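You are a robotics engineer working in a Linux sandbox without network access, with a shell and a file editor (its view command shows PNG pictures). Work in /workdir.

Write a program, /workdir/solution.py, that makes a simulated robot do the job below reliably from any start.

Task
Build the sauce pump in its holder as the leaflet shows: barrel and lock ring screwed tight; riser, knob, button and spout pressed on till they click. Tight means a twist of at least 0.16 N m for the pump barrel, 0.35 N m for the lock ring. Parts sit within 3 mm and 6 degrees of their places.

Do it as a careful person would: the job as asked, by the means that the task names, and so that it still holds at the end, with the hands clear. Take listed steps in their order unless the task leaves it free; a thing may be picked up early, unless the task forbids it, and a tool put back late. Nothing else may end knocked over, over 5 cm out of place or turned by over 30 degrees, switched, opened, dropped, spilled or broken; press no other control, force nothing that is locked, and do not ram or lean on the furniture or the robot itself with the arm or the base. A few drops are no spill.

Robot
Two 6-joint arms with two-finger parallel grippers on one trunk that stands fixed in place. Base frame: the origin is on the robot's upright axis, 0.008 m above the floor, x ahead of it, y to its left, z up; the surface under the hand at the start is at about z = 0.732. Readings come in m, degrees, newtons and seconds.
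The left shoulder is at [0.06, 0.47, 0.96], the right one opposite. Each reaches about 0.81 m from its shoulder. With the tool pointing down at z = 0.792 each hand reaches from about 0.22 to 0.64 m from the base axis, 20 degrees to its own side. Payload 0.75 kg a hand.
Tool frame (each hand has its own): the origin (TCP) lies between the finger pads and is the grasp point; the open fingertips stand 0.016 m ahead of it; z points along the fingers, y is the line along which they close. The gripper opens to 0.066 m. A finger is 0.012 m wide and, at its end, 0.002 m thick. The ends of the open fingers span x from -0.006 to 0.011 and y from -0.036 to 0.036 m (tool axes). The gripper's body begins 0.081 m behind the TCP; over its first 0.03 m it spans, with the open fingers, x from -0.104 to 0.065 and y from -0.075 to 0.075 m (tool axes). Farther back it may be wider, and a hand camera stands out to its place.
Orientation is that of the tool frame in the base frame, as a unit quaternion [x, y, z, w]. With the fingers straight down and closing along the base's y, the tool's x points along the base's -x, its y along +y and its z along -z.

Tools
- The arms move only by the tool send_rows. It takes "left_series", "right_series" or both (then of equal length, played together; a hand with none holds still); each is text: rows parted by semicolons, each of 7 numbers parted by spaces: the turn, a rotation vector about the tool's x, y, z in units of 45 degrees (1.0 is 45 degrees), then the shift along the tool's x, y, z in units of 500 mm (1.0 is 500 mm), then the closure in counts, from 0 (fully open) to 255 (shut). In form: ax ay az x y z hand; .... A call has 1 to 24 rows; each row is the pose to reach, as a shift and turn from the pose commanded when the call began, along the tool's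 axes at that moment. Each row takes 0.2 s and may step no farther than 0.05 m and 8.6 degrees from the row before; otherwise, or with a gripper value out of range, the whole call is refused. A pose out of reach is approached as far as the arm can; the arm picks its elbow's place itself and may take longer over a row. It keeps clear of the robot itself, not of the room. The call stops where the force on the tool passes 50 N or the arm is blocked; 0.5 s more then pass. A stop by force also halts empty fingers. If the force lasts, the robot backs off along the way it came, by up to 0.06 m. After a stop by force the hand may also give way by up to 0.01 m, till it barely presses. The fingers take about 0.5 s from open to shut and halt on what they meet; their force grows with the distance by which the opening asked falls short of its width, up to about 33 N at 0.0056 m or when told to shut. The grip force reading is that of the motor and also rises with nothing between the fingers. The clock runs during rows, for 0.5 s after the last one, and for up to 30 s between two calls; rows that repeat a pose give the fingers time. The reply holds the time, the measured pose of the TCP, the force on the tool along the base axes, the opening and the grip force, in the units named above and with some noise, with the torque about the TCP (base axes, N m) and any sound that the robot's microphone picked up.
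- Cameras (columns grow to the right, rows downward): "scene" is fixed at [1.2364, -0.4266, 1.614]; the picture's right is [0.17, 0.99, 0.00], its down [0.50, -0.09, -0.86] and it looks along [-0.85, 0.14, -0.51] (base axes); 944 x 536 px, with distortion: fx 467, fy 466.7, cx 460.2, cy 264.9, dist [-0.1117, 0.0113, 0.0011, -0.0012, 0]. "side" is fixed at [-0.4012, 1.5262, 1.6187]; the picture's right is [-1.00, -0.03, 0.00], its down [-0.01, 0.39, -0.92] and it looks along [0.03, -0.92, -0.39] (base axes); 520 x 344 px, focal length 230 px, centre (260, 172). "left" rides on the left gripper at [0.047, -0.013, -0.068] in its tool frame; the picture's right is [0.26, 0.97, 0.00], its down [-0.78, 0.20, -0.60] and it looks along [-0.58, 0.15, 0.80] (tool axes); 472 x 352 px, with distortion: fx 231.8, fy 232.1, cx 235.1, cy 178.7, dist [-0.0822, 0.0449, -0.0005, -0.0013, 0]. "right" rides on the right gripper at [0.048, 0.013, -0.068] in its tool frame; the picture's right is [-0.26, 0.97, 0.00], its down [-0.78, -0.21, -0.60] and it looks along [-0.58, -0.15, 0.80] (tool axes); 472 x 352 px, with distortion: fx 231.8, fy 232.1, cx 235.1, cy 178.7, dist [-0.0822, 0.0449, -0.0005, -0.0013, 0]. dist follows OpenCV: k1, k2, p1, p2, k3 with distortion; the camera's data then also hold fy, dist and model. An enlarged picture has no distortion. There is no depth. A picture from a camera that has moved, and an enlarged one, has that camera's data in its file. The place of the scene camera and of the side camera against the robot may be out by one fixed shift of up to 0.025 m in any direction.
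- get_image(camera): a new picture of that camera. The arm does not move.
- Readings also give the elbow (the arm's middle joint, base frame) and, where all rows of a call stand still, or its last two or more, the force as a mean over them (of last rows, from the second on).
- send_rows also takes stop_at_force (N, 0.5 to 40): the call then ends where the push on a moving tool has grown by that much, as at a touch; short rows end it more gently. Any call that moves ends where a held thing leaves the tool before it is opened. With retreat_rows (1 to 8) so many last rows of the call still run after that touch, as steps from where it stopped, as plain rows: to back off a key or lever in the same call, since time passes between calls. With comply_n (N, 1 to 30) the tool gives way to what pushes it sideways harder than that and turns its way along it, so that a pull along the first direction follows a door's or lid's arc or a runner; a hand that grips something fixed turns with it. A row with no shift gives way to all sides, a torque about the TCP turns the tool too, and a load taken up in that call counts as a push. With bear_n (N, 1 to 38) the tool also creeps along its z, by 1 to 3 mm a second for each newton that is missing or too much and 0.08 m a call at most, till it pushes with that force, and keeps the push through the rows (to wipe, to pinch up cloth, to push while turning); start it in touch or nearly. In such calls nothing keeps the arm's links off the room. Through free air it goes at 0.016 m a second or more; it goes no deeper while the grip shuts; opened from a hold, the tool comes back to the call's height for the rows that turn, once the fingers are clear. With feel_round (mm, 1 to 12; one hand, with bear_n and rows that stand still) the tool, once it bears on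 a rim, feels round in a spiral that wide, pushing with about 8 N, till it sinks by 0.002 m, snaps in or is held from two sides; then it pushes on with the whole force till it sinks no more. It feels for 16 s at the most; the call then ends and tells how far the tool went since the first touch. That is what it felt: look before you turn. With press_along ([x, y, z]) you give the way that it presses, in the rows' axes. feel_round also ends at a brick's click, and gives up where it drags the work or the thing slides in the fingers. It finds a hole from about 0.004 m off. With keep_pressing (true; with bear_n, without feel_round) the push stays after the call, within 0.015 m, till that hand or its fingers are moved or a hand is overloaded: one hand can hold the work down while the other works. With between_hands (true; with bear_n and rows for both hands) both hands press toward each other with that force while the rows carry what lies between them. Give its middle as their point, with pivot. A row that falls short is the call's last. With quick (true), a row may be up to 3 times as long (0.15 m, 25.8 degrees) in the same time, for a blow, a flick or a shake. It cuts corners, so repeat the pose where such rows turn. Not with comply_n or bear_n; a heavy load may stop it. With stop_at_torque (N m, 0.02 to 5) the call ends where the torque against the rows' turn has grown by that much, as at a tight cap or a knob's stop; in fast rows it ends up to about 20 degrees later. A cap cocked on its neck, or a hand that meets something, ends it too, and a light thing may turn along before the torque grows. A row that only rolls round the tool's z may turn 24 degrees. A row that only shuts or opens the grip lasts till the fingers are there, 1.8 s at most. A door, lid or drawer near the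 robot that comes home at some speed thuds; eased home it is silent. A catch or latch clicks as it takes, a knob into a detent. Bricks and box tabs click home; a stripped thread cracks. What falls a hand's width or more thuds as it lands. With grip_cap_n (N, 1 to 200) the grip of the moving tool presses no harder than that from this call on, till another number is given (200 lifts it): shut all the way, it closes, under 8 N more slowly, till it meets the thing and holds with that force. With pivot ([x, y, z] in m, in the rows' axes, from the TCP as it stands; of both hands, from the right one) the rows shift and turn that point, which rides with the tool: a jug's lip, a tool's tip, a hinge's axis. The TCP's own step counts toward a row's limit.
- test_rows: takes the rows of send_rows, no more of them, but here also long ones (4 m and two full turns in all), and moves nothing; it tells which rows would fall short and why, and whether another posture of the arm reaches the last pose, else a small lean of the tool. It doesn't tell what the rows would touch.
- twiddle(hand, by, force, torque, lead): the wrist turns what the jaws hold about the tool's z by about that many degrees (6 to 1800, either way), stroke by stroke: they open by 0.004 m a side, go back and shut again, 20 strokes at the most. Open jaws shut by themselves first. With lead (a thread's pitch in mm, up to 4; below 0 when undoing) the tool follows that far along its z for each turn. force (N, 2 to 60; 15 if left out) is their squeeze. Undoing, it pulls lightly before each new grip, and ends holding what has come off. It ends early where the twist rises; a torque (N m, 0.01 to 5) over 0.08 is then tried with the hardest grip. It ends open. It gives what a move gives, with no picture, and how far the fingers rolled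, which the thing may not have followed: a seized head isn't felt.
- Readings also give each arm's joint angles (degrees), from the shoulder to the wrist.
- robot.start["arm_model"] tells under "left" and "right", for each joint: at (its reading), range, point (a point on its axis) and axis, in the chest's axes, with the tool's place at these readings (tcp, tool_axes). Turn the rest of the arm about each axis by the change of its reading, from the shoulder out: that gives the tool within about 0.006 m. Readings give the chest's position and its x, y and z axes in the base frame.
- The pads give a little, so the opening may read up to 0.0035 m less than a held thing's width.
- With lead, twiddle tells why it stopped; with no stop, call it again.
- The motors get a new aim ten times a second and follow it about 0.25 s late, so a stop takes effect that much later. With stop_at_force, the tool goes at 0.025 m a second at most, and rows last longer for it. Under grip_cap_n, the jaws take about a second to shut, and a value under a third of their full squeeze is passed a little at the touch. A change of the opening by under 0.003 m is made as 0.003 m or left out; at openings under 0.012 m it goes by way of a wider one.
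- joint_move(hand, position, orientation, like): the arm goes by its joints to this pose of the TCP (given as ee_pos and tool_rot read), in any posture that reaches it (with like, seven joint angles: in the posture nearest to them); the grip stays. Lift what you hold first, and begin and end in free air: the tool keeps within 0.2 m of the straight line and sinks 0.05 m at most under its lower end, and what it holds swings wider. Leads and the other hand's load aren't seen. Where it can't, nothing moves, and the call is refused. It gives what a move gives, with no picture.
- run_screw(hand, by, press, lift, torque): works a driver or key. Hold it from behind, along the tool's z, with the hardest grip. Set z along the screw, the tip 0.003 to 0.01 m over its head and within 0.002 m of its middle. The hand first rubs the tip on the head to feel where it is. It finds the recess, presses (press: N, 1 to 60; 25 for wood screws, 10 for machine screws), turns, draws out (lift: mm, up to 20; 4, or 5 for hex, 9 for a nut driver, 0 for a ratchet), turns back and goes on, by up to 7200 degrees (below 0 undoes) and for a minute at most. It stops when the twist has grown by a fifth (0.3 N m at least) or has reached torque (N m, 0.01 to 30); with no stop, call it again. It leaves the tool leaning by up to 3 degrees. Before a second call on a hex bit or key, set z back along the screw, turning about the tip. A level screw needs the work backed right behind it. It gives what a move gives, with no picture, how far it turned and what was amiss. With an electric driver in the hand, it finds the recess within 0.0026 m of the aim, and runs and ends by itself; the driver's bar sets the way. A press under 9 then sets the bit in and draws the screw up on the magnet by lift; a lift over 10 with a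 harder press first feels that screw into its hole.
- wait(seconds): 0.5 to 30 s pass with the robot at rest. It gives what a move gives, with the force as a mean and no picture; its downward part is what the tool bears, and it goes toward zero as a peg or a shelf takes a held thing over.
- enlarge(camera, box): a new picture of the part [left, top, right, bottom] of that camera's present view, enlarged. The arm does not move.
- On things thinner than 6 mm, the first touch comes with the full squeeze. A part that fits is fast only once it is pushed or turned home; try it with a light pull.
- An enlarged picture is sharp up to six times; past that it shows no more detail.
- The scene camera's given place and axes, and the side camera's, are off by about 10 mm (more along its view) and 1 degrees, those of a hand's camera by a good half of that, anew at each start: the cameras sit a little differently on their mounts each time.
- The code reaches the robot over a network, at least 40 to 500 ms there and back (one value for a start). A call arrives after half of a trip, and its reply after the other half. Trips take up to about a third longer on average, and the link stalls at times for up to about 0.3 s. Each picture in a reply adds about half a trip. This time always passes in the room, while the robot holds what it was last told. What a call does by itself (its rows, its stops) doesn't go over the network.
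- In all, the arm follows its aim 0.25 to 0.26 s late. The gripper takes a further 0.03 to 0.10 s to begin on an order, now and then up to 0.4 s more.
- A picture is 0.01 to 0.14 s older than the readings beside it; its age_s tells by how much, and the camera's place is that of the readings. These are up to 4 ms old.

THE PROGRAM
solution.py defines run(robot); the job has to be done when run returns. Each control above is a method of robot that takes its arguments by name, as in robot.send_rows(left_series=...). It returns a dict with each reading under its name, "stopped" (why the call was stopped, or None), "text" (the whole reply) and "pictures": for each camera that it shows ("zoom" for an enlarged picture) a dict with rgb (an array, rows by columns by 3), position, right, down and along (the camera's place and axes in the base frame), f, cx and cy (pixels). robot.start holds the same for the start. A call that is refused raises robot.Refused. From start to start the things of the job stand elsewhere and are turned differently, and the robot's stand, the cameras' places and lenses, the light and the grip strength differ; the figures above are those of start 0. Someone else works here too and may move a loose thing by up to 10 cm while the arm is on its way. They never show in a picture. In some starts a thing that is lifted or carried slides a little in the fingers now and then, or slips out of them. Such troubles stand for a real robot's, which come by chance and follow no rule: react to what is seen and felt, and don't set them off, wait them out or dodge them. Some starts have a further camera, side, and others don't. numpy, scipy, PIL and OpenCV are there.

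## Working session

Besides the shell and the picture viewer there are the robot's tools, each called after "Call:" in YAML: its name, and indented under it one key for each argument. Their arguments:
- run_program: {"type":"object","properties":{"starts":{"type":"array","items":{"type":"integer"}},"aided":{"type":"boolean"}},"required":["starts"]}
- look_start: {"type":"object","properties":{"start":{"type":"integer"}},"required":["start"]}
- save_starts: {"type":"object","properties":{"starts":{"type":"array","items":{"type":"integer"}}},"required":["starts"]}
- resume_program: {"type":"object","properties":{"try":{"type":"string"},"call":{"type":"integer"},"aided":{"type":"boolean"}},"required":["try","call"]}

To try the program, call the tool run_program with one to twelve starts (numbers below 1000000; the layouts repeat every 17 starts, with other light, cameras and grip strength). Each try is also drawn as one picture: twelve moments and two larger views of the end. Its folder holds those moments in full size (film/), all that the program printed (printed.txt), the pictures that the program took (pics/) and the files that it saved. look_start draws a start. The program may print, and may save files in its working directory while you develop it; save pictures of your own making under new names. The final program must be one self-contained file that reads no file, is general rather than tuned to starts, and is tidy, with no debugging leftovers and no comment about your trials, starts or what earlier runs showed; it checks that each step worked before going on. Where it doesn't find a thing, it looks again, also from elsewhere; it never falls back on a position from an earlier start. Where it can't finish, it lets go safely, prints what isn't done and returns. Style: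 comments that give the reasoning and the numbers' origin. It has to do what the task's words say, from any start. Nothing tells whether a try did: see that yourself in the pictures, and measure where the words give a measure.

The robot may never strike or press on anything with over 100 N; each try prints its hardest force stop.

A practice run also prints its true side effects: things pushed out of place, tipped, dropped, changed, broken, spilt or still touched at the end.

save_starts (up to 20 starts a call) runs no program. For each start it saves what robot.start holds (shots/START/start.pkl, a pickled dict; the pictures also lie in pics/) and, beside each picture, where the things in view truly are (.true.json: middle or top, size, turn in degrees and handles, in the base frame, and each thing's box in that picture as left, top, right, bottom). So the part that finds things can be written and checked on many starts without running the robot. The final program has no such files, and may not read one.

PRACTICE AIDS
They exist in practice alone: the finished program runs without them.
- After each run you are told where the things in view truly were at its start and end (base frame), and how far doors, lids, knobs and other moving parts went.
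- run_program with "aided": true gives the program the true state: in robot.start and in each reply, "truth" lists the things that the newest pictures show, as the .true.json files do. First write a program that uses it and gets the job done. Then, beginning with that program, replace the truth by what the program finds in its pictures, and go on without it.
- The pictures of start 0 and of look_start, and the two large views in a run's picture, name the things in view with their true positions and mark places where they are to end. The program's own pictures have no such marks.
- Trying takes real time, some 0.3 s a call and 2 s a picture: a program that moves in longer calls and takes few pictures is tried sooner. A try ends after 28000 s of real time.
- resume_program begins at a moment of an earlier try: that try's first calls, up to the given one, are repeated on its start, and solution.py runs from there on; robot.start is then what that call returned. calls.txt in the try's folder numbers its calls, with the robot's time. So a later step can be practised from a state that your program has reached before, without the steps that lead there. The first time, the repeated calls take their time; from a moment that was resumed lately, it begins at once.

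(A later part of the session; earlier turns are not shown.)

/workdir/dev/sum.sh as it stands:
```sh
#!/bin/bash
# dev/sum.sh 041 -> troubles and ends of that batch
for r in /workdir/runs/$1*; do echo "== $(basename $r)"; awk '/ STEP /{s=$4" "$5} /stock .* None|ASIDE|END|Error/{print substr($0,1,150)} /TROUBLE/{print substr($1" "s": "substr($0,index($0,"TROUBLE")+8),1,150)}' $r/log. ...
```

Call:
run_program:
  starts: [49,50,51,57,58,59,60,73,52,54]
  aided: true

```text
start 49: the program ran to its end; ended at 2490 s after 1026 calls; force stops 0; side effects: none; picture: runs/045_start49/film.png
truly, at the start (base frame, m): valve block middle [0.444, 0.127, 0.758], turned -175.0 degrees; valve ball middle [0.651, -0.158, 0.749], turned -8.0 degrees; valve ball middle [0.611, -0.076, 0.749], turned -56.0 degrees; return spring middle [0.645, 0.198, 0.764], turned 157.0 degrees; piston middle [0.487, 0.265, 0.794], turned 12.0 degrees; rod guide middle [0.548, 0.155, 0.753], turned -95.0 degrees; pump lid middle [0.399, -0.253, 0.748], turned -82.0 degrees; portion ring middle [0.474, -0.402, 0.746], turned 26.0 degrees; portion ring middle [0.323, -0.536, 0.746], turned -85.0 degrees; pump barrel middle [0.333, -0.045, 0.766], turned -61.0 degrees; riser pipe middle [0.35, -0.456, 0.756], turned 18.0 degrees; lock ring middle [0.621, 0.067, 0.752], turned -95.0 degrees; pump knob middle [0.57, -0.163, 0.753], turned -141.0 degrees; colour button middle [0.389, -0.372, 0.749], turned 69.0 degrees; spout middle [0.649, -0.31, 0.754], turned -117.0 degrees
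truly, at the end (base frame, m): valve block middle [0.494, -0.047, 0.763], turned -94.0 degrees; return spring middle [0.496, -0.019, 0.791], turned 93.0 degrees; piston middle [0.496, -0.019, 0.866], turned 112.0 degrees; rod guide middle [0.496, -0.019, 0.871], turned -46.0 degrees; pump lid middle [0.495, -0.041, 0.86], turned -94.0 degrees; portion ring middle [0.496, -0.019, 0.888], turned -177.0 degrees; pump barrel middle [0.496, -0.019, 0.819], turned -93.0 degrees; riser pipe middle [0.492, -0.085, 0.823], turned -162.0 degrees; lock ring middle [0.496, -0.019, 0.867], turned -129.0 degrees; pump knob middle [0.496, -0.019, 0.92], turned 162.0 degrees; colour button middle [0.496, -0.019, 0.934], turned -77.0 degrees; spout middle [0.491, -0.106, 0.877], turned -93.0 degrees; ham rose middle [0.378, -0.687, 0.753], turned -109.0 degrees; ham rose middle [0.443, -0.687, 0.753], turned 106.0 degrees; ham dish middle [0.443, -0.69, 0.748], turned -92.0 degrees; ham rose middle [0.508, -0.69, 0.753], turned -83.0 degrees
colour button: it slipped out of the fingers
The colour button was pressed on firmly, but no click was heard.
spout: it slipped out of the fingers

start 50: the program ran to its end; ended at 2197 s after 1051 calls; force stops 0; side effects: none; picture: runs/045_start50/film.png
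truly, at the start (base frame, m): valve block middle [0.369, 0.217, 0.757], turned -174.0 degrees; valve ball middle [0.452, -0.423, 0.748], turned -112.0 degrees; valve ball middle [0.479, -0.073, 0.748], turned 67.0 degrees; return spring middle [0.401, 0.304, 0.762], turned -105.0 degrees; piston middle [0.598, -0.061, 0.793], turned -12.0 degrees; rod guide middle [0.582, 0.133, 0.752], turned -50.0 degrees; pump lid middle [0.349, -0.178, 0.747], turned 148.0 degrees; portion ring middle [0.318, -0.372, 0.744], turned 98.0 degrees; portion ring middle [0.442, -0.344, 0.744], turned 167.0 degrees; pump barrel middle [0.326, 0.061, 0.765], turned 21.0 degrees; riser pipe middle [0.585, -0.4, 0.754], turned 24.0 degrees; lock ring middle [0.323, 0.322, 0.751], turned 17.0 degrees; pump knob middle [0.466, -0.493, 0.751], turned -155.0 degrees; colour button middle [0.666, -0.127, 0.747], turned 91.0 degrees; spout middle [0.719, -0.256, 0.749], turned -131.0 degrees; drying board middle [0.558, -0.216, 0.751], turned -90.0 degrees
truly, at the end (base frame, m): valve block middle [0.484, 0.047, 0.762], turned -91.0 degrees; return spring middle [0.485, 0.076, 0.789], turned -54.0 degrees; piston middle [0.484, 0.075, 0.865], turned -34.0 degrees; rod guide middle [0.484, 0.075, 0.87], turned -55.0 degrees; pump lid middle [0.485, 0.053, 0.859], turned -94.0 degrees; portion ring middle [0.484, 0.075, 0.895], turned 74.0 degrees; portion ring middle [0.484, 0.075, 0.886], turned 127.0 degrees; pump barrel middle [0.485, 0.075, 0.817], turned 73.0 degrees; riser pipe middle [0.483, 0.009, 0.821], turned -168.0 degrees; lock ring middle [0.485, 0.075, 0.866], turned 127.0 degrees; pump knob middle [0.484, 0.075, 0.918], turned -161.0 degrees; colour button middle [0.484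, 0.075, 0.932], turned 84.0 degrees; spout middle [0.483, -0.012, 0.876], turned -90.0 degrees; ham rose middle [0.393, -0.595, 0.752], turned -107.0 degrees; ham rose middle [0.458, -0.594, 0.752], turned 108.0 degrees; ham dish middle [0.458, -0.596, 0.747], turned -90.0 degrees
valve ball: it does not come down to the table
riser pipe: it does not go in

start 51: the program ran to its end; ended at 1316 s after 589 calls; force stops 0; side effects: none; picture: runs/045_start51/film.png
truly, at the start (base frame, m): valve block middle [0.311, 0.306, 0.749], turned 107.0 degrees; valve ball middle [0.617, -0.13, 0.74], turned 30.0 degrees; valve ball middle [0.635, -0.217, 0.74], turned -135.0 degrees; return spring middle [0.582, 0.163, 0.754], turned 159.0 degrees; piston middle [0.398, -0.056, 0.785], turned -65.0 degrees; rod guide middle [0.35, 0.151, 0.744], turned 177.0 degrees; pump lid middle [0.369, -0.186, 0.739], turned -90.0 degrees; portion ring middle [0.251, -0.092, 0.736], turned 17.0 degrees; portion ring middle [0.447, -0.294, 0.736], turned -92.0 degrees; pump barrel middle [0.31, 0.051, 0.757], turned -131.0 degrees; riser pipe middle [0.592, -0.04, 0.747], turned 12.0 degrees; lock ring middle [0.484, 0.354, 0.743], turned -135.0 degrees; pump knob middle [0.324, -0.052, 0.743], turned -128.0 degrees; colour button middle [0.645, -0.374, 0.739], turned 115.0 degrees; spout middle [0.619, -0.291, 0.746], turned -27.0 degrees
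truly, at the end (base frame, m): valve block middle [0.472, 0.029, 0.754], turned -88.0 degrees; return spring middle [0.509, 0.276, 0.749], turned -140.0 degrees; piston middle [0.398, -0.056, 0.785], turned -65.0 degrees; rod guide middle [0.35, 0.151, 0.744], turned 177.0 degrees; pump lid middle [0.369, -0.186, 0.739], turned -90.0 degrees; portion ring middle [0.251, -0.092, 0.736], turned 17.0 degrees; portion ring middle [0.447, -0.294, 0.736], turned -92.0 degrees; pump barrel middle [0.471, 0.057, 0.809], turned 78.0 degrees; riser pipe middle [0.474, -0.009, 0.813], turned -67.0 degrees; lock ring middle [0.484, 0.354, 0.743], turned -135.0 degrees; pump knob middle [0.324, -0.052, 0.743], turned -128.0 degrees; colour button middle [0.645, -0.374, 0.739], turned 115.0 degrees; spout middle [0.619, -0.291, 0.746], turned -27.0 degrees; ham rose middle [0.41, -0.617, 0.744], turned -105.0 degrees; ham rose middle [0.474, -0.613, 0.744], turned 110.0 degrees; ham dish middle [0.475, -0.616, 0.739], turned -88.0 degrees
return spring: it slipped out of the fingers
return spring: it is no longer there
STOP 5 Trouble('the return spring is nowhere to be seen')

start 57: the program ran to its end; ended at 2089 s after 901 calls; force stops 0; side effects: none; picture: runs/045_start57/film.png
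truly, at the start (base frame, m): valve block middle [0.326, 0.12, 0.756], turned 147.0 degrees; valve ball middle [0.689, -0.179, 0.747], turned -163.0 degrees; return spring middle [0.52, 0.294, 0.762], turned 164.0 degrees; piston middle [0.385, 0.232, 0.792], turned 126.0 degrees; rod guide middle [0.651, 0.087, 0.751], turned 29.0 degrees; pump lid middle [0.443, -0.222, 0.746], turned 96.0 degrees; portion ring middle [0.385, -0.397, 0.744], turned -5.0 degrees; portion ring middle [0.334, -0.266, 0.744], turned -50.0 degrees; pump barrel middle [0.295, 0.344, 0.764], turned 70.0 degrees; riser pipe middle [0.345, -0.072, 0.754], turned -60.0 degrees; lock ring middle [0.46, 0.149, 0.75], turned -100.0 degrees; pump knob middle [0.771, -0.411, 0.751], turned 149.0 degrees; colour button middle [0.32, -0.319, 0.747], turned 124.0 degrees; spout middle [0.606, -0.12, 0.749], turned 124.0 degrees; drying board middle [0.589, -0.3, 0.75], turned -84.0 degrees
truly, at the end (base frame, m): valve block middle [0.487, -0.045, 0.761], turned -85.0 degrees; rod guide middle [0.485, -0.016, 0.869], turned 62.0 degrees; pump lid middle [0.487, -0.038, 0.858], turned -87.0 degrees; pump barrel middle [0.485, -0.017, 0.817], turned 173.0 degrees; riser pipe middle [0.49, -0.083, 0.821], turned -69.0 degrees; lock ring middle [0.485, -0.017, 0.865], turned 159.0 degrees; pump knob middle [0.485, -0.016, 0.918], turned 140.0 degrees; spout middle [0.492, -0.104, 0.875], turned -85.0 degrees; ham rose middle [0.464, -0.694, 0.751], turned -101.0 degrees
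valve block: it is no longer there

start 58: the program ran to its end; ended at 1677 s after 795 calls; force stops 0; side effects: none; picture: runs/045_start58/film.png
truly, at the start (base frame, m): valve block middle [0.348, 0.148, 0.751], turned -64.0 degrees; valve ball middle [0.369, -0.04, 0.742], turned -123.0 degrees; valve ball middle [0.441, -0.272, 0.742], turned -52.0 degrees; return spring middle [0.412, 0.45, 0.756], turned 103.0 degrees; piston middle [0.58, 0.239, 0.787], turned -44.0 degrees; rod guide middle [0.333, 0.335, 0.746], turned 128.0 degrees; pump lid middle [0.383, -0.145, 0.741], turned -95.0 degrees; portion ring middle [0.37, -0.255, 0.738], turned -135.0 degrees; portion ring middle [0.391, 0.017, 0.738], turned 172.0 degrees; pump barrel middle [0.448, 0.343, 0.759], turned 76.0 degrees; riser pipe middle [0.333, -0.397, 0.749], turned 0.0 degrees; lock ring middle [0.628, -0.022, 0.745], turned 142.0 degrees; pump knob middle [0.548, -0.386, 0.745], turned -97.0 degrees; colour button middle [0.678, -0.162, 0.742], turned 121.0 degrees; spout middle [0.279, -0.295, 0.744], turned -10.0 degrees; drying board middle [0.54, -0.23, 0.745], turned -95.0 degrees
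truly, at the end (base frame, m): valve block middle [0.491, 0.04, 0.756], turned -97.0 degrees; valve ball middle [0.494, 0.069, 0.759], turned -130.0 degrees; return spring middle [0.493, 0.068, 0.783], turned -68.0 degrees; piston middle [0.494, 0.068, 0.859], turned -152.0 degrees; rod guide middle [0.494, 0.068, 0.864], turned 30.0 degrees; pump lid middle [0.492, 0.047, 0.853], turned -98.0 degrees; portion ring middle [0.494, 0.068, 0.881], turned 76.0 degrees; pump barrel middle [0.494, 0.068, 0.812], turned -172.0 degrees; riser pipe middle [0.486, 0.002, 0.816], turned -99.0 degrees; lock ring middle [0.494, 0.068, 0.864], turned 69.0 degrees; pump knob middle [0.494, 0.068, 0.913], turned 21.0 degrees; colour button middle [0.494, 0.068, 0.927], turned -178.0 degrees; spout middle [0.484, -0.019, 0.87], turned -95.0 degrees; ham rose middle [0.34, -0.592, 0.746], turned -113.0 degrees; ham rose middle [0.405, -0.596, 0.746], turned 102.0 degrees; ham dish middle [0.404, -0.599, 0.741], turned -95.0 degrees
valve ball: the hand does not get there

start 59: the program ran to its end; ended at 2279 s after 974 calls; force stops 0; side effects: none; picture: runs/045_start59/film.png
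truly, at the start (base frame, m): valve block middle [0.308, 0.053, 0.75], turned 79.0 degrees; valve ball middle [0.374, -0.371, 0.747], turned -33.0 degrees; valve ball middle [0.519, -0.123, 0.746], turned -116.0 degrees; return spring middle [0.547, 0.17, 0.755], turned -98.0 degrees; piston middle [0.507, 0.092, 0.786], turned 20.0 degrees; rod guide middle [0.409, 0.174, 0.745], turned -103.0 degrees; pump lid middle [0.368, -0.253, 0.74], turned 88.0 degrees; portion ring middle [0.486, -0.393, 0.737], turned -99.0 degrees; portion ring middle [0.374, -0.371, 0.737], turned -77.0 degrees; pump barrel middle [0.412, 0.091, 0.758], turned -168.0 degrees; riser pipe middle [0.713, -0.286, 0.748], turned -154.0 degrees; lock ring middle [0.627, 0.016, 0.744], turned 146.0 degrees; pump knob middle [0.647, -0.1, 0.744], turned 60.0 degrees; colour button middle [0.478, -0.472, 0.74], turned -101.0 degrees; spout middle [0.516, -0.328, 0.743], turned -60.0 degrees; drying board middle [0.594, -0.308, 0.744], turned -88.0 degrees
truly, at the end (base frame, m): valve block middle [0.511, -0.047, 0.755], turned -89.0 degrees; pump lid middle [0.51, -0.04, 0.852], turned -88.0 degrees; portion ring middle [0.51, -0.019, 0.879], turned 18.0 degrees; portion ring middle [0.51, -0.019, 0.888], turned 45.0 degrees; pump barrel middle [0.51, -0.019, 0.81], turned -180.0 degrees; riser pipe middle [0.511, -0.085, 0.814], turned -59.0 degrees; lock ring middle [0.51, -0.019, 0.859], turned -126.0 degrees; pump knob middle [0.511, -0.019, 0.911], turned -154.0 degrees; colour button middle [0.511, -0.019, 0.925], turned 3.0 degrees; spout middle [0.505, -0.105, 0.869], turned -107.0 degrees; ham rose middle [0.441, -0.692, 0.745], turned -105.0 degrees
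pump barrel: it does not go in

start 60: the program ran to its end; ended at 1548 s after 747 calls; force stops 0; side effects: none; picture: runs/045_start60/film.png
truly, at the start (base frame, m): valve block middle [0.328, -0.08, 0.748], turned -172.0 degrees; valve ball middle [0.577, -0.362, 0.747], turned 154.0 degrees; valve ball middle [0.574, -0.154, 0.739], turned 12.0 degrees; return spring middle [0.357, 0.1, 0.754], turned -36.0 degrees; piston middle [0.288, 0.053, 0.784], turned -24.0 degrees; rod guide middle [0.297, 0.182, 0.743], turned 175.0 degrees; pump lid middle [0.353, -0.29, 0.738], turned -145.0 degrees; portion ring middle [0.533, -0.207, 0.736], turned -99.0 degrees; portion ring middle [0.3, -0.473, 0.736], turned -168.0 degrees; pump barrel middle [0.475, 0.289, 0.756], turned -96.0 degrees; riser pipe middle [0.463, -0.079, 0.754], turned 168.0 degrees; lock ring middle [0.555, 0.155, 0.742], turned 112.0 degrees; pump knob middle [0.634, -0.393, 0.743], turned -158.0 degrees; colour button middle [0.669, -0.296, 0.739], turned 88.0 degrees; spout middle [0.423, -0.485, 0.741], turned -138.0 degrees; drying board middle [0.543, -0.388, 0.742], turned -87.0 degrees
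truly, at the end (base frame, m): valve block middle [0.46, -0.08, 0.753], turned -91.0 degrees; return spring middle [0.46, -0.052, 0.781], turned -52.0 degrees; piston middle [0.46, -0.051, 0.856], turned -76.0 degrees; pump lid middle [0.459, -0.072, 0.854], turned -92.0 degrees; portion ring middle [0.461, -0.051, 0.887], turned -178.0 degrees; pump barrel middle [0.46, -0.052, 0.809], turned 89.0 degrees; riser pipe middle [0.459, -0.118, 0.813], turned -9.0 degrees; lock ring middle [0.46, -0.051, 0.861], turned 34.0 degrees; pump knob middle [0.46, -0.051, 0.91], turned -68.0 degrees; colour button middle [0.46, -0.051, 0.924], turned 117.0 degrees; spout middle [0.459, -0.138, 0.871], turned -90.0 degrees; ham rose middle [0.375, -0.723, 0.743], turned -107.0 degrees; ham rose middle [0.44, -0.721, 0.743], turned 108.0 degrees; ham dish middle [0.44, -0.724, 0.738], turned -90.0 degrees
The spout was pressed on firmly, but no click was heard.

start 73: the program ran to its end; ended at 2397 s after 1045 calls; force stops 0; side effects: none; picture: runs/045_start73/film.png
truly, at the start (base frame, m): valve block middle [0.586, 0.272, 0.759], turned -100.0 degrees; valve ball middle [0.524, 0.05, 0.755], turned 45.0 degrees; valve ball middle [0.558, -0.12, 0.758], turned 167.0 degrees; return spring middle [0.347, 0.145, 0.764], turned 123.0 degrees; piston middle [0.623, 0.168, 0.795], turned 170.0 degrees; rod guide middle [0.3, 0.222, 0.754], turned -91.0 degrees; pump lid middle [0.371, -0.107, 0.749], turned -71.0 degrees; portion ring middle [0.38, -0.284, 0.746], turned 13.0 degrees; portion ring middle [0.479, -0.255, 0.746], turned -152.0 degrees; pump barrel middle [0.307, 0.324, 0.767], turned 146.0 degrees; riser pipe middle [0.603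, -0.046, 0.762], turned 33.0 degrees; lock ring middle [0.453, 0.463, 0.753], turned 114.0 degrees; pump knob middle [0.473, -0.408, 0.753], turned -5.0 degrees; colour button middle [0.599, -0.317, 0.749], turned -90.0 degrees; spout middle [0.56, 0.139, 0.757], turned 94.0 degrees; drying board middle [0.591, -0.162, 0.753], turned -94.0 degrees
truly, at the end (base frame, m): valve block middle [0.48, 0.068, 0.764], turned -91.0 degrees; piston middle [0.482, 0.095, 0.867], turned 101.0 degrees; rod guide middle [0.481, 0.095, 0.872], turned -136.0 degrees; pump lid middle [0.479, 0.075, 0.865], turned -93.0 degrees; portion ring middle [0.481, 0.096, 0.897], turned -1.0 degrees; portion ring middle [0.481, 0.095, 0.888], turned -25.0 degrees; pump barrel middle [0.481, 0.096, 0.819], turned 61.0 degrees; riser pipe middle [0.48, 0.03, 0.823], turned -94.0 degrees; lock ring middle [0.481, 0.096, 0.872], turned 82.0 degrees; pump knob middle [0.482, 0.095, 0.92], turned 115.0 degrees; colour button middle [0.481, 0.095, 0.934], turned 71.0 degrees; spout middle [0.357, 0.218, 0.758], turned 20.0 degrees; ham rose middle [0.392, -0.577, 0.754], turned -107.0 degrees; ham rose middle [0.457, -0.575, 0.754], turned 108.0 degrees; ham dish middle [0.457, -0.578, 0.749], turned -90.0 degrees; artichoke quarter middle [0.392, -0.706, 0.752], turned -99.0 degrees
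valve ball: the hand does not get there
valve block: it is no longer there
spout: it does not go in
spout: it does not go in
spout: it does not go in
spout: it does not go in
spout: it does not go in
spout: it does not go in
spout: it does not go in
STOP 14 Trouble('it does not go in')

start 52: the program ran to its end; ended at 2020 s after 953 calls; force stops 0; side effects: none; picture: runs/045_start52/film.png
truly, at the start (base frame, m): valve block middle [0.366, 0.321, 0.763], turned -160.0 degrees; return spring middle [0.385, 0.104, 0.769], turned 63.0 degrees; piston middle [0.313, 0.121, 0.799], turned -115.0 degrees; rod guide middle [0.346, 0.023, 0.758], turned 40.0 degrees; pump lid middle [0.401, -0.259, 0.753], turned -97.0 degrees; portion ring middle [0.316, -0.367, 0.751], turned 12.0 degrees; portion ring middle [0.353, -0.038, 0.751], turned -12.0 degrees; pump barrel middle [0.523, 0.17, 0.771], turned 8.0 degrees; riser pipe middle [0.67, -0.306, 0.761], turned -95.0 degrees; lock ring middle [0.39, 0.218, 0.757], turned 177.0 degrees; pump knob middle [0.625, -0.451, 0.758], turned -88.0 degrees; colour button middle [0.276, -0.202, 0.754], turned -137.0 degrees; spout middle [0.546, 0.006, 0.764], turned -180.0 degrees
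truly, at the end (base frame, m): valve block middle [0.486, -0.023, 0.768], turned -93.0 degrees; return spring middle [0.488, 0.004, 0.796], turned 53.0 degrees; piston middle [0.487, 0.004, 0.871], turned -167.0 degrees; rod guide middle [0.487, 0.004, 0.876], turned -1.0 degrees; pump lid middle [0.485, -0.017, 0.865], turned -92.0 degrees; portion ring middle [0.487, 0.004, 0.902], turned -43.0 degrees; portion ring middle [0.487, 0.004, 0.893], turned -40.0 degrees; pump barrel middle [0.487, 0.005, 0.824], turned 177.0 degrees; riser pipe middle [0.484, -0.061, 0.828], turned -64.0 degrees; lock ring middle [0.487, 0.005, 0.872], turned 76.0 degrees; pump knob middle [0.487, 0.004, 0.925], turned 40.0 degrees; colour button middle [0.487, 0.004, 0.939], turned 155.0 degrees; spout middle [0.477, -0.081, 0.882], turned -109.0 degrees; ham rose middle [0.371, -0.663, 0.758], turned -109.0 degrees; ham rose middle [0.436, -0.663, 0.758], turned 106.0 degrees; ham dish middle [0.436, -0.666, 0.753], turned -92.0 degrees
riser pipe: it does not go in

start 54: the program ran to its end; ended at 1865 s after 803 calls; force stops 0; side effects: none; picture: runs/045_start54/film.png
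truly, at the start (base frame, m): valve block middle [0.417, 0.457, 0.757], turned -66.0 degrees; valve ball middle [0.335, -0.138, 0.748], turned -179.0 degrees; valve ball middle [0.479, -0.008, 0.748], turned 97.0 degrees; return spring middle [0.533, 0.414, 0.762], turned -74.0 degrees; piston middle [0.345, 0.382, 0.793], turned -61.0 degrees; rod guide middle [0.419, 0.627, 0.752], turned -86.0 degrees; pump lid middle [0.337, 0.089, 0.747], turned 173.0 degrees; portion ring middle [0.472, 0.043, 0.744], turned -35.0 degrees; portion ring middle [0.384, -0.042, 0.744], turned -107.0 degrees; pump barrel middle [0.398, 0.299, 0.765], turned -176.0 degrees; riser pipe middle [0.508, 0.301, 0.757], turned 148.0 degrees; lock ring middle [0.282, 0.263, 0.751], turned -123.0 degrees; pump knob middle [0.531, -0.29, 0.751], turned 23.0 degrees; colour button middle [0.432, -0.033, 0.747], turned 128.0 degrees; spout middle [0.642, 0.165, 0.75], turned -104.0 degrees; pump leaflet middle [0.796, 0.317, 0.872], turned -82.0 degrees
truly, at the end (base frame, m): valve block middle [0.468, 0.189, 0.762], turned -84.0 degrees; pump lid middle [0.468, 0.194, 0.859], turned -84.0 degrees; pump barrel middle [0.465, 0.217, 0.817], turned 50.0 degrees; riser pipe middle [0.472, 0.151, 0.821], turned -49.0 degrees; lock ring middle [0.465, 0.217, 0.866], turned -4.0 degrees; pump knob middle [0.466, 0.216, 0.918], turned 93.0 degrees; colour button middle [0.466, 0.216, 0.932], turned 69.0 degrees; spout middle [0.474, 0.13, 0.876], turned -84.0 degrees; ham rose middle [0.454, -0.46, 0.752], turned -100.0 degrees; artichoke quarter middle [0.469, -0.588, 0.75], turned -92.0 degrees; ham rose middle [0.519, -0.45, 0.752], turned 115.0 degrees; ham dish middle [0.519, -0.453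, 0.747], turned -83.0 degrees; artichoke quarter middle [0.534, -0.581, 0.75], turned 85.0 degrees; artichoke dish middle [0.534, -0.582, 0.747], turned -83.0 degrees
spout: it is no longer there
```

```bash
cd /workdir && dev/sum.sh 045 && cat src/n_build.py
```

```text
== 045_start49
[73] stock dish None
[837] colour button: it slipped out of the fingers [([0.389, -0.37, 0.779], 69.0, 0, [0.772, 0.787])] heard: thud | stopped in row 18 (right hand): th
[904] spout : it slipped out of the fingers [([0.66, -0.298, 0.756], -106.0, 135, [0.73, 0.782])] stopped in row 4 (right hand): the held thing left t
[1026] END all cpu 181 sim 2490.0
== 045_start50
[91] stock return spring None
[168] valve ball: it does not come down to the table [([0.452, -0.423, 0.748], -112.0, 0, [0.74, 0.756]), ([0.333, -0.036, 0.782], -143.0, 3, [0.774, 
[376] riser pipe: it does not go in [([0.482, 0.008, 0.849], -178.0, 3, [0.794, 0.905])] 
[1051] END all cpu 164 sim 2197.3
== 045_start51
[323] return spring: it slipped out of the fingers [([0.509, 0.276, 0.749], -140.0, 90, [0.729, 0.769])] heard: thud | stopped in row 7 (left hand): t
[367] return spring: it is no longer there [([0.509, 0.276, 0.749], -140.0, 90, [0.729, 0.769])] 
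[589] END 5 cpu 162 sim 1316.5
== 045_start52
[69] stock dish None
[106] ASIDE spout
[389] riser pipe: it does not go in [([0.49, -0.063, 0.858], -46.0, 0, [0.803, 0.913])] 
[953] END all cpu 160 sim 2020.0
== 045_start54
[117] ASIDE riser pipe
[729] spout : it is no longer there [([0.369, 0.364, 0.75], -66.0, 90, [0.73, 0.769])] 
[803] END all cpu 162 sim 1864.4
== 045_start57
[73] stock dish None
[118] valve block: it is no longer there [([0.361, 0.182, 0.756], 139.0, 0, [0.739, 0.773])] 
[901] END all cpu 151 sim 2089.1
== 045_start58
[144] valve ball: the hand does not get there [([0.369, -0.04, 0.742], -123.0, 0, [0.734, 0.75]), ([0.441, -0.272, 0.742], -52.0, 0, [0.734, 0.75])] 
[795] END all cpu 158 sim 1676.6
== 045_start59
[69] stock dish None
[257] pump barrel: it does not go in [([0.508, -0.019, 0.842], -178.0, 2, [0.791, 0.894])] 
[540] ASIDE lock ring
[562] ASIDE pump knob
[974] END all cpu 151 sim 2278.5
== 045_start60
[73] stock dish None
[113] ASIDE riser pipe
[747] END all cpu 142 sim 1547.9
== 045_start73
[118] ASIDE valve ball
[123] valve block: the hand does not get there [([0.524, 0.05, 0.755], 45.0, 0, [0.747, 0.763]), ([0.558, -0.12, 0.758], 167.0, 0, [0.75, 0.766])] 
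[154] valve block: it is no longer there [([0.513, 0.238, 0.759], -106.0, 0, [0.742, 0.776])] 
[243] ASIDE spout
[826] spout : it does not go in [([0.481, 0.009, 0.912], -90.0, 0, [0.895, 0.929])] 
[859] spout : it does not go in [([0.481, 0.008, 0.91], -90.0, 1, [0.892, 0.927])] 
[892] spout : it does not go in [([0.48, 0.009, 0.911], -90.0, 0, [0.894, 0.928])] 
[927] spout : it does not go in [([0.481, 0.009, 0.911], -90.0, 1, [0.893, 0.928])] 
[958] spout : it does not go in [([0.48, 0.007, 0.911], -90.0, 1, [0.894, 0.928])] 
[995] spout : it does not go in [([0.48, 0.008, 0.911], -90.0, 1, [0.894, 0.928])] 
[1031] spout : it does not go in [([0.479, 0.009, 0.911], -90.0, 1, [0.894, 0.928])] 
[1045] END 14 cpu 172 sim 2397.0


# ---------------------------------------------------------------- building the pump

class Step:
    """How a part goes into the pump, in millimetres in the pump's frame.

    Its foot passes the first rim at the height mouth and ends at seat; the landmark is the part that shows where.
    It is let go short above the seat: there its thread begins, or the fingers can follow no farther.
    Below the height rubs its seal grips the rod.
    """

    def __init__(self, kind, landmark, x, mouth, seat, short=0, opening=12, snaps=False, torque=0.0, rubs=0):
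        self.kind, self.landmark, self.snaps, self.torque = kind, landmark, snaps, torque
        self.seat = pose(position=np.array([x, 0, seat]) * MM)
        self.depth, self.short, self.opening = (mouth - seat - short) * MM, short * MM, opening * MM
        self.rubbing, self.thread = (rubs - seat) * MM, self.short if torque else 0

    def goal(self, pump):
        return Stop(shifted(pump.place @ self.seat, self.short * UP), 0, self.depth + 22 * MM, self.opening)

    def holds(self, pump, thing):
        """Whether a part sits at this place, or on its thread, as closely as the cameras can tell."""
        place = shifted(pump.place @ self.seat, self.thread * UP)
        found = self.kind.like(thing.place, place)
        shift = apply(found, thing.shape.middle) - apply(place, thing.shape.middle)
        return length(shift[:2]) < 5 * MM and abs(shift[2]) < 4 * MM and distance(place, found)[1] < 6


# The order is the leaflet's.
STEPS = (Step(BLOCK, HOLDER, 0, 18, 5),
         Step(BALL, BLOCK, 0, 39, 17, short=17, opening=5),
         Step(BALL, BLOCK, SPAN, 39, 17, short=22, opening=5),
         Step(BARREL, BLOCK, 0, 39, 27, short=4, opening=24, torque=0.16),
         Step(RISER, BLOCK, SPAN, 39, 27, opening=20, snaps=True),
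         Step(SPRING, BARREL, 0, 128, 27, short=76, opening=6),
         Step(PISTON, BARREL, 0, 128, 72),
         Step(GUIDE, BARREL, 0, 178, 118, rubs=163),
         Step(LID, GUIDE, 0, 178, 112),
         Step(LOCK_RING, GUIDE, 0, 178, 115, short=6, torque=0.35),
         Step(RING, LOCK_RING, 0, 178, 142),
         Step(RING, LOCK_RING, 0, 178, 151),
         Step(KNOB, RING, 0, 178, 167, snaps=True),
         Step(BUTTON, KNOB, 0, 190, 185, snaps=True),
         Step(SPOUT, RISER, SPAN, 136, 119, snaps=True))
PITCH = 2 * MM
HOLD_DOWN = 12  # newtons that keep the loose valve block in its holder while a thread is turned
PRESSES = range(8, 45, 6)  # newtons; a push fit takes up to about 32
PRESSING_HEIGHT = {RISER: 109 * MM, KNOB: 18 * MM, BUTTON: 15 * MM, SPOUT: 32 * MM}
TURNING_HEIGHT = {BARREL: 86 * MM, LOCK_RING: 21 * MM}  # where the TCP sets the pads on the part's widest ring


class Pump:
    """The parts mounted so far. They move as one, as the valve block has some play in the holder."""

    def __init__(self, bench):
        if not any(thing.kind is HOLDER for thing in bench.things):
            bench.things.append(find_again(bench, HOLDER))
        self.holder = holder = next(thing for thing in bench.things if thing.kind is HOLDER)
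        self.parts = []
        self.place = pose(rot_z(bearing(holder.place[:3, 0])), holder.place[:3, 3])

    def part(self, kind):
        return [thing for thing in (self.holder, *self.parts) if thing.kind is kind][-1]

    def loose(self, bench, *kinds):
        return [thing for thing in bench.things if thing.kind in kinds and thing not in self.parts]

    def move(self, change):
        self.place = change @ self.place
        for thing in self.parts:
            thing.place = change @ thing.place


def peek(bench, thing, marks):
    """Take a close-up of these points of a thing, moving the hand aside just so far that its load does not hide them."""
    arm, points, choices = bench.working, bench.obstacles(), []
    room = bench.clearance(arm, arm.q, points).clip(max=SAFE) - 5 * MM
    for reach, heading in [(0, 0), *itertools.product((0.02, 0.04, 0.06, 0.09, 0.12), range(0, 360, 30))]:
        q, fine = arm.solve(shifted(arm.tool, rot_z(heading) @ [reach, 0, 0]))
        if not reach or fine and np.all(bench.clearance(arm, q, points) > room):
            view = View(arm.lens, arm, q - arm.offset)
            hiders = view.hiders + bench.hiders(thing, bench.held) + [(bench.held.shape, view.tool @ bench.grip)]
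            hidden = [shape.hides(apply(inverse(place), marks), apply(inverse(place), view.eye)) for shape, place in hiders]
            shown = (view.contains(view.project(marks), 8) & ~np.any(hidden, axis=0)).mean()
            again = any(length(view.eye - other.eye) < 15 * MM for other in thing.views)
            choices.append((shown - 4 * reach - 0.05 * strain(q) - 0.5 * again, q, shown, reach))
    _, q, shown, reach = max(choices, key=itemgetter(0))
    log(" peek", round(shown, 2), reach)
    arm.follow(arm.arc(arm.q, q, 15 * MM))
    bench.held.place = arm.tool @ bench.grip
    thing.views.append(arm.close_up(marks, 1.5))


def locate_mouth(bench, pump, step):
    """Measure the pump's place from the posture that will mount the part, so that the arm's own errors cancel."""
    landmark, mouth = pump.part(step.landmark), apply(pump.place @ step.seat, (step.short + step.depth) * UP)
    away = np.linalg.norm((landmark.skin - mouth) * [1, 1, 3], axis=1)
    marks, landmark.views = landmark.skin[away < away.min() + 15 * MM], []
    for _ in range(3):
        peek(bench, landmark, marks[::len(marks) // 40 + 1])
        turn = 0.7 if landmark.kind.symmetry == "none" else 0.001
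        place, share = fit(landmark.shape, landmark.place, landmark.views[-1:], (1.8, 1.8, 2.5, 0.001, 0.001, turn),
                           hiders=bench.hiders(landmark))
        log(" mouth", round(share, 2), (place[:3, 3] - landmark.place[:3, 3]) / MM)
        if share > FOUND:
            change = place @ inverse(landmark.place)
            pump.move(change)
            landmark.place = place
            return change
    raise Trouble(f"the {step.landmark.name} does not show where it should")


def snap_home(bench, place):
    """Press the held part ever harder until it is heard to snap in, or slides in the fingers."""
    for force in PRESSES:
        if bench.working.snaps or glide(bench, place, [height_over(bench, place) - 1 * MM] * 3, force) < -5 * MM:
            break
    trace()


def press(bench, thing):
    """Press a part home with the tips of the shut fingers."""
    top, points, choices = apply(thing.place, PRESSING_HEIGHT[thing.kind] * UP), bench.obstacles(thing), []
    tip = np.array([PAD_X, 0, TIP_Z])
    for arm, lean, heading in itertools.product(bench.arms, range(0, 46, 5), SPINS):
        tool = tool_pose(top, heading, lean) @ pose(position=-tip)
        q, fine = arm.solve([tool, shifted(tool, 25 * MM * UP)])
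        if fine.all() and elbow_room(points, tool, 0, 0) > 2 * MM:
            choices.append(((lean / 25) ** 2 + strain(q).max(), arm, tool))
    if not choices:
        raise Trouble("no hand can press it")
    _, arm, tool = min(choices, key=itemgetter(0))
    bench.travel(arm, arm.postures(shifted(tool, 25 * MM * UP)), 0)
    arm.settle(shifted(tool, 7 * MM * UP), -UP, 1.2 * MM, tip)
    arm.snaps = 0
    for force in (0, 2, 4, *PRESSES):
        if not arm.snaps and length((arm.tool - tool)[:2, 3]) < 5 * MM:
            arm.bear([shifted(tool, (arm.tool[2, 3] - tool[2, 3] - (2 if force < 8 else 1) * MM) * UP)] * 3, force, tip)
            log(" press", force, miss(arm, tool), arm.force, extra(arm))
    arm.bear([arm.tool] * 2, 0)
    arm.move(shifted(tool, 25 * MM * UP), 8 * MM)
    if not arm.snaps:
        print(f"The {thing.kind.name} was pressed on firmly, but no click was heard.")


def draw_out(bench, place, depth):
    """Lift the held part straight out of a place. Returns whether it came clear."""
    arm = bench.working
    for more in (18 * MM, 30 * MM):
        heights = np.linspace(height_over(bench, place), depth + more, 14)
        arm.follow(arm.postures([shifted(place, height * UP) @ inverse(bench.grip) for height in heights]))
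        if height_over(bench, place) > depth + 8 * MM:
            return True
    return False


def insert(bench, pump, step, thing):
    """Bring a part over its place, lower it in and let go. Returns whether it was heard to snap in."""
    place = bring(bench, thing, step.goal(pump))
    arm = bench.working
    place = locate_mouth(bench, pump, step) @ place
    arm.move(shifted(place, (step.depth + 18 * MM) * UP) @ inverse(bench.grip), 12 * MM)
    arm.settle(shifted(place, (step.depth + 4 * MM) * UP) @ inverse(bench.grip), -UP, 0.8 * MM, bench.grip[:3, 3])
    arm.snaps = 0
    try:
        # Heights are known to 2 mm or so. Apart from the button's, no rim is under 7 mm above a part's place.
        lowest, home = (1 if step.short > step.thread else -4) * MM, min(4.5 * MM, 0.6 * step.depth)
        if step.depth:
            place = feed(bench, place, lowest, home, step.rubbing)
        if step.snaps:
            snap_home(bench, place)
    except Lost:
        raise
    except Trouble:
        trace()
        # A part that grips the rod is left there, as it would draw the piston out.
        if not arm.snaps and height_over(bench, place) > step.rubbing and draw_out(bench, place, step.depth):
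            raise
    log(" release", true(thing.kind.name))
    let_go(bench, step.opening)
    return arm.snaps > 0


def confirm(bench, pump, step, thing):
    """Look whether a part that was let go has come to its place: from where the hand is, then from elsewhere."""
    expected = thing.kind.like(shifted(pump.place @ step.seat, step.thread * UP))
    for slant in (None, 5, 35):
        thing.place = expected
        if slant:
            bench.look(thing, slant)
        else:
            bench.snap(bench.working, thing)
        share = bench.measure(thing, (1.5, 1.5, 1.5, 2, 2, 2), 1)
        log(" after", round(share, 2), fmt(inverse(expected) @ thing.place), true(thing.kind.name))
        if share > FOUND and step.holds(pump, thing):
            return
    raise Lost("it does not show at its place")


def longest_stroke(bench, thing):
    """The arm and its poses, 4 degrees apart, that turn a mounted part farthest clockwise.

    An upright hand only rolls its wrist. Where the arms are too short for that, a leaning hand circles the part.
    """
    points, centre, best = bench.obstacles(thing), apply(thing.place, TURNING_HEIGHT[thing.kind] * UP), (0, None, None)
    for arm, lean, roll in itertools.product(bench.arms, range(0, 41, 5), (0, 180)):
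        tools = np.array([tool_pose(centre, -heading, lean, roll) for heading in range(0, 720, 4)])
        q, fine = arm.solve([tools, drawn_back(tools, 22 * MM)])
        good = fine.all(0) & (strain(q).max(0) < 1.2)
        good[1:] &= np.abs(np.diff(q[0], axis=0)).max(1) < 0.3
        for run in np.split(np.arange(len(tools)), np.nonzero(~good)[0]):
            run = run[1:73]
            merit = len(run) * np.exp(-lean / 30 - strain(q[0, run]).sum() / (len(run) + 1))
            if merit > best[0] and all(elbow_room(points, tool, FULL_GAP, FULL_GAP) > 0 for tool in tools[run[::4]]):
                best = merit, arm, tools[run]
    if best[1] is None:
        raise Trouble("no hand can turn it")
    return best[1:]


def turn(arm, first, span, left, torque, force):
    """Turn the gripped part by up to span degrees. Returns how far it went, whether it is tight and whether the pads slid.

    The twist is read between short calls, as a stop on torque misses a thread that is tight from the outset.
    The calls get shorter still when few degrees of the thread are left.
    """
    # The joints' friction shows in the reading, the more so the more the hand leans.
    friction = 0.12 + 0.12 * length(first[:2, 2])
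    start, width, angle, firm, miss = shifted(first, (arm.tool[2, 3] - first[2, 3]) * UP), arm.gap, 0, 0, np.zeros(3)
    arm.bear([start] * 2, force)
    while angle < span and firm < 2 and abs(arm.gap - width) < 2 * MM and length(miss) < 4.5 * MM:
        step = 1 if arm.moment[2] > friction + 0.13 else np.clip(left - angle - 20, 4, 32)
        angles = np.linspace(angle, min(angle + step, span), int(step / 4) + 2)[1:]
        tools = [shifted(turned(start, rot_z(-each), start[:3, 3]), -PITCH * each / 360 * UP) for each in angles]
        arm.bear(tools, force)
        angle, miss = angles[-1], (arm.tool - tools[-1])[:3, 3]
        firm = firm + 1 if arm.moment[2] > torque + friction + 0.12 else 0
        _tr.append(f"{angle:.0f}:{arm.moment[2]:.2f}/{arm.force[2]:.0f}/{distance(arm.tool, tools[-1])[1]:.1f}/{distance(arm.tool, tools[-1])[0] / MM:.1f}{extra(arm)}")
    trace()
    arm.bear([arm.tool] * 2, 0)
    return angle, firm >= 2, miss[2] < -3.5 * MM


def screw(bench, pump, step, thing):
    """Turn a part that stands on its thread until it is tight, stroke by stroke."""
    arm, tools = longest_stroke(bench, thing)
    log(" stroke", arm.name, len(tools) * 4, "lean", round(angle_between(tools[0][:3, 2], -UP)), np.degrees(arm.solve(tools[[0, -1]])[0]).round().tolist())
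    seat, begun, force = pump.place @ step.seat, thing.place, HOLD_DOWN
    left = 360 * (begun - seat)[2, 3] / PITCH
    bench.travel(arm, arm.postures(drawn_back(tools[0], 45 * MM)), FULL_GAP)
    while True:
        first = shifted(tools[0], (thing.place - begun)[:3, 3])
        arm.settle(first, first[:3, 2], 1.5 * MM)
        arm.set_gap(0)
        angle, tight, slid = turn(arm, first, 4 * len(tools) - 4, left, step.torque, force)
        left -= angle
        thing.place = shifted(seat, PITCH * max(left, 0) / 360 * UP)
        # Slippery pads need their hold for the twist. A thread may take up to a turn to catch.
        force, done = max(force - 4 * slid, 4), tight or left < -400
        arm.set_gap(FULL_GAP)
        arm.move(drawn_back(arm.tool, (45 if done else 22) * MM), 8 * MM)
        if done:
            break
        arm.follow(arm.postures(drawn_back(tools[:int(angle / 4) + 1:2][::-1], 22 * MM)))
    log(" tight", tight, left, force, true(thing.kind.name))
    if not tight:
        print(f"The {thing.kind.name} was turned until the fingers slipped, but the full twist was not felt.")


def in_the_way(bench, pump, ghost, thing):
    """Whether a part lies where these points of the pump will be, or will be hard to take once they are there."""
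    away = cKDTree(ghost).query(thing.skin)[0].min()
    # The fingers that set the valve block down come to just above the holder's wall, which a ball hardly tops.
    if away < (6 if thing.kind is BALL else 25) * MM or away > 0.25:
        return away < 0.25
    choices, points = sorted(picks(bench, thing), key=itemgetter(0)), bench.obstacles(thing)

    def easiest(*clouds, best=np.inf):
        for hold in choices:
            if hold.cost < best:
                best = min(best, hold.cost + sum(crowding(cloud, hold) for cloud in clouds))
        return best

    if easiest(points) == np.inf:
        points = bench.obstacles(*pump.loose(bench, *PARTS))
    limit = easiest(points) + STOPOVER
    return limit <= easiest(points, ghost, best=limit) < np.inf


def blocker(bench, pump, step, thing):
    """A loose part near this one or near its goal, without which there would be a way; or None."""
    goal, others = step.goal(pump), [other for other in pump.loose(bench, *PARTS) if other is not thing]
    for other in sorted(others, key=lambda other: cdist(other.skin, [thing.middle, goal.place[:3, 3]]).min())[:5]:
        bench.things.remove(other)
        first = cheapest_chain(bench, thing, goal, free_stops(bench, thing), False)[1]
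        bench.things.append(other)
        if first:
            return other
    return None


def find_on_pump(bench, pump, step):
    """A part that sits anywhere on its way into the pump, or None."""
    for height in np.arange(step.thread, step.short + step.depth + 10 * MM, 20 * MM):
        merit, thing = examine(bench, step.kind, [shifted(pump.place @ step.seat, (height + more * MM) * UP) for more in (0, -7, 7)])
        if merit > FOUND:
            return thing
    return None


def recover(bench, pump, step, thing, ghost):
    """Find a part that got lost, on its way from where it was last seen to where its ghost is."""
    bench.things.remove(thing)
    if length((ghost.middle - apply(pump.place @ step.seat, thing.shape.middle))[:2]) < 20 * MM:
        bench.ghosts = [ghost]
        found = find_on_pump(bench, pump, step)
    else:
        merit, found = examine(bench, thing.kind, [thing.place]) if sunk(bench, thing.kind, thing.place) > -15 * MM else (0, None)
        found = merit > 1.3 * FOUND and found
    found = found or find_again(bench, step.kind, thing.middle, ghost.middle)
    thing.place, thing.views, bench.ghosts = found.place, found.views, []
    bench.things.append(thing)
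    log("found", thing.middle, true(thing.kind.name))


def persist(bench, pump, step, thing, action, clearing=False):
    """Carry out an action on a part. If it goes wrong, start over, and first find the part unless it is still held."""
    for tries_left in reversed(range(7)):
        try:
            return action(bench, pump, step, thing)
        except Trouble as trouble:
            print(f"{thing.kind.name}: {trouble}")
            log("TROUBLE", trouble, true(thing.kind.name), extra(bench.working))
            ghost = Thing(step.kind, bench.working.tool @ bench.grip if bench.held else thing.place)
            if isinstance(trouble, Lost) or not bench.held:
                free_hand(bench)
            if not tries_left:
                raise
            other = isinstance(trouble, Barred) and not (clearing or bench.held) and blocker(bench, pump, step, thing)
        if other:
            log("ASIDE blocker", other.kind.name)
            persist(bench, pump, [later for later in STEPS if later.kind is other.kind][-1], other, set_aside, True)
        elif not bench.held:
            recover(bench, pump, step, thing, ghost)


def set_aside(bench, pump, step, thing):
    bring(bench, thing, step.goal(pump), aside=True)


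def set_in(bench, pump, step, thing):
    """Get a part to its place. Returns whether it was heard to snap in."""
    if not bench.held and step.holds(pump, thing):
        return False
    snapped = insert(bench, pump, step, thing)
    confirm(bench, pump, step, thing)
    return snapped


def fasten(bench, pump, step, thing):
    """Screw or press on a part that is in place. It is not taken off again, as the valve block would come along."""
    thing.place = shifted(pump.place @ step.seat, step.thread * UP)
    for tries_left in reversed(range(3)):
        try:
            return screw(bench, pump, step, thing) if step.torque else press(bench, thing)
        except Trouble as trouble:
            print(f"{thing.kind.name}: {trouble}")
            log("TROUBLE", trouble, true(thing.kind.name), extra(bench.working))
            free_hand(bench)
            if not tries_left:
                raise
        check_pump(bench, pump)


def check_pump(bench, pump):
    """Look whether the valve block still sits in its holder."""
    block = pump.part(BLOCK)
    bench.look(block, 45)
    place, share = fit(block.shape, block.place, block.views[-1:], (2, 2, 1, 1, 1, 1), hiders=bench.hiders(block))
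    if share < FOUND or BLOCK.apart(place, block.place) > 6 * MM:
        raise Trouble("the valve block has left its holder")


def carry_out(bench, pump, step):
    """One step of the leaflet, after moving the later parts that it would cover up."""
    if step.kind in (BLOCK, BARREL, RISER, LID):
        ghost = apply(pump.place @ step.seat, step.kind.shape.skin)
        for later in STEPS[STEPS.index(step) + 1:]:
            for thing in pump.loose(bench, later.kind):
                if in_the_way(bench, pump, ghost, thing):
                    log("ASIDE", thing.kind.name)
                    persist(bench, pump, later, thing, set_aside)
    if not pump.loose(bench, step.kind):
        bench.things.append(find_again(bench, step.kind))
    thing = pump.loose(bench, step.kind)[0]
    snapped = persist(bench, pump, step, thing, set_in)
    if step.torque or step.snaps and not snapped:
        fasten(bench, pump, step, thing)
    thing.place = pump.place @ step.seat
    pump.parts.append(thing)


def withdraw(bench):
    """Put down what is still held, and take the hands clear."""
    for _ in range(3):
        if bench.held:
            points = bench.obstacles()
            choices = [hold for stop in free_stops(bench, bench.held) + [Stop(bench.origin, 5 * STOPOVER)] for hold in puts(bench, stop)]
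            if choices:
                put_down(bench, min(choices, key=lambda hold: hold.cost + crowding(points, hold)))
    if bench.working:
        bench.travel(bench.working, PARKED)


def run(robot):
    bench, steps = Bench(robot), list(STEPS)
    try:
        take_stock(bench)
        pump = Pump(bench)
        while steps:
            carry_out(bench, pump, steps[0])
            del steps[0]
    except (Trouble, robot.Refused) as trouble:
        print(f"Stopped: {trouble}. Not done:", ", ".join(step.kind.name for step in steps))
    try:
        withdraw(bench)
    except (Trouble, robot.Refused) as trouble:
        print(f"The hands are not back at rest: {trouble}")
```

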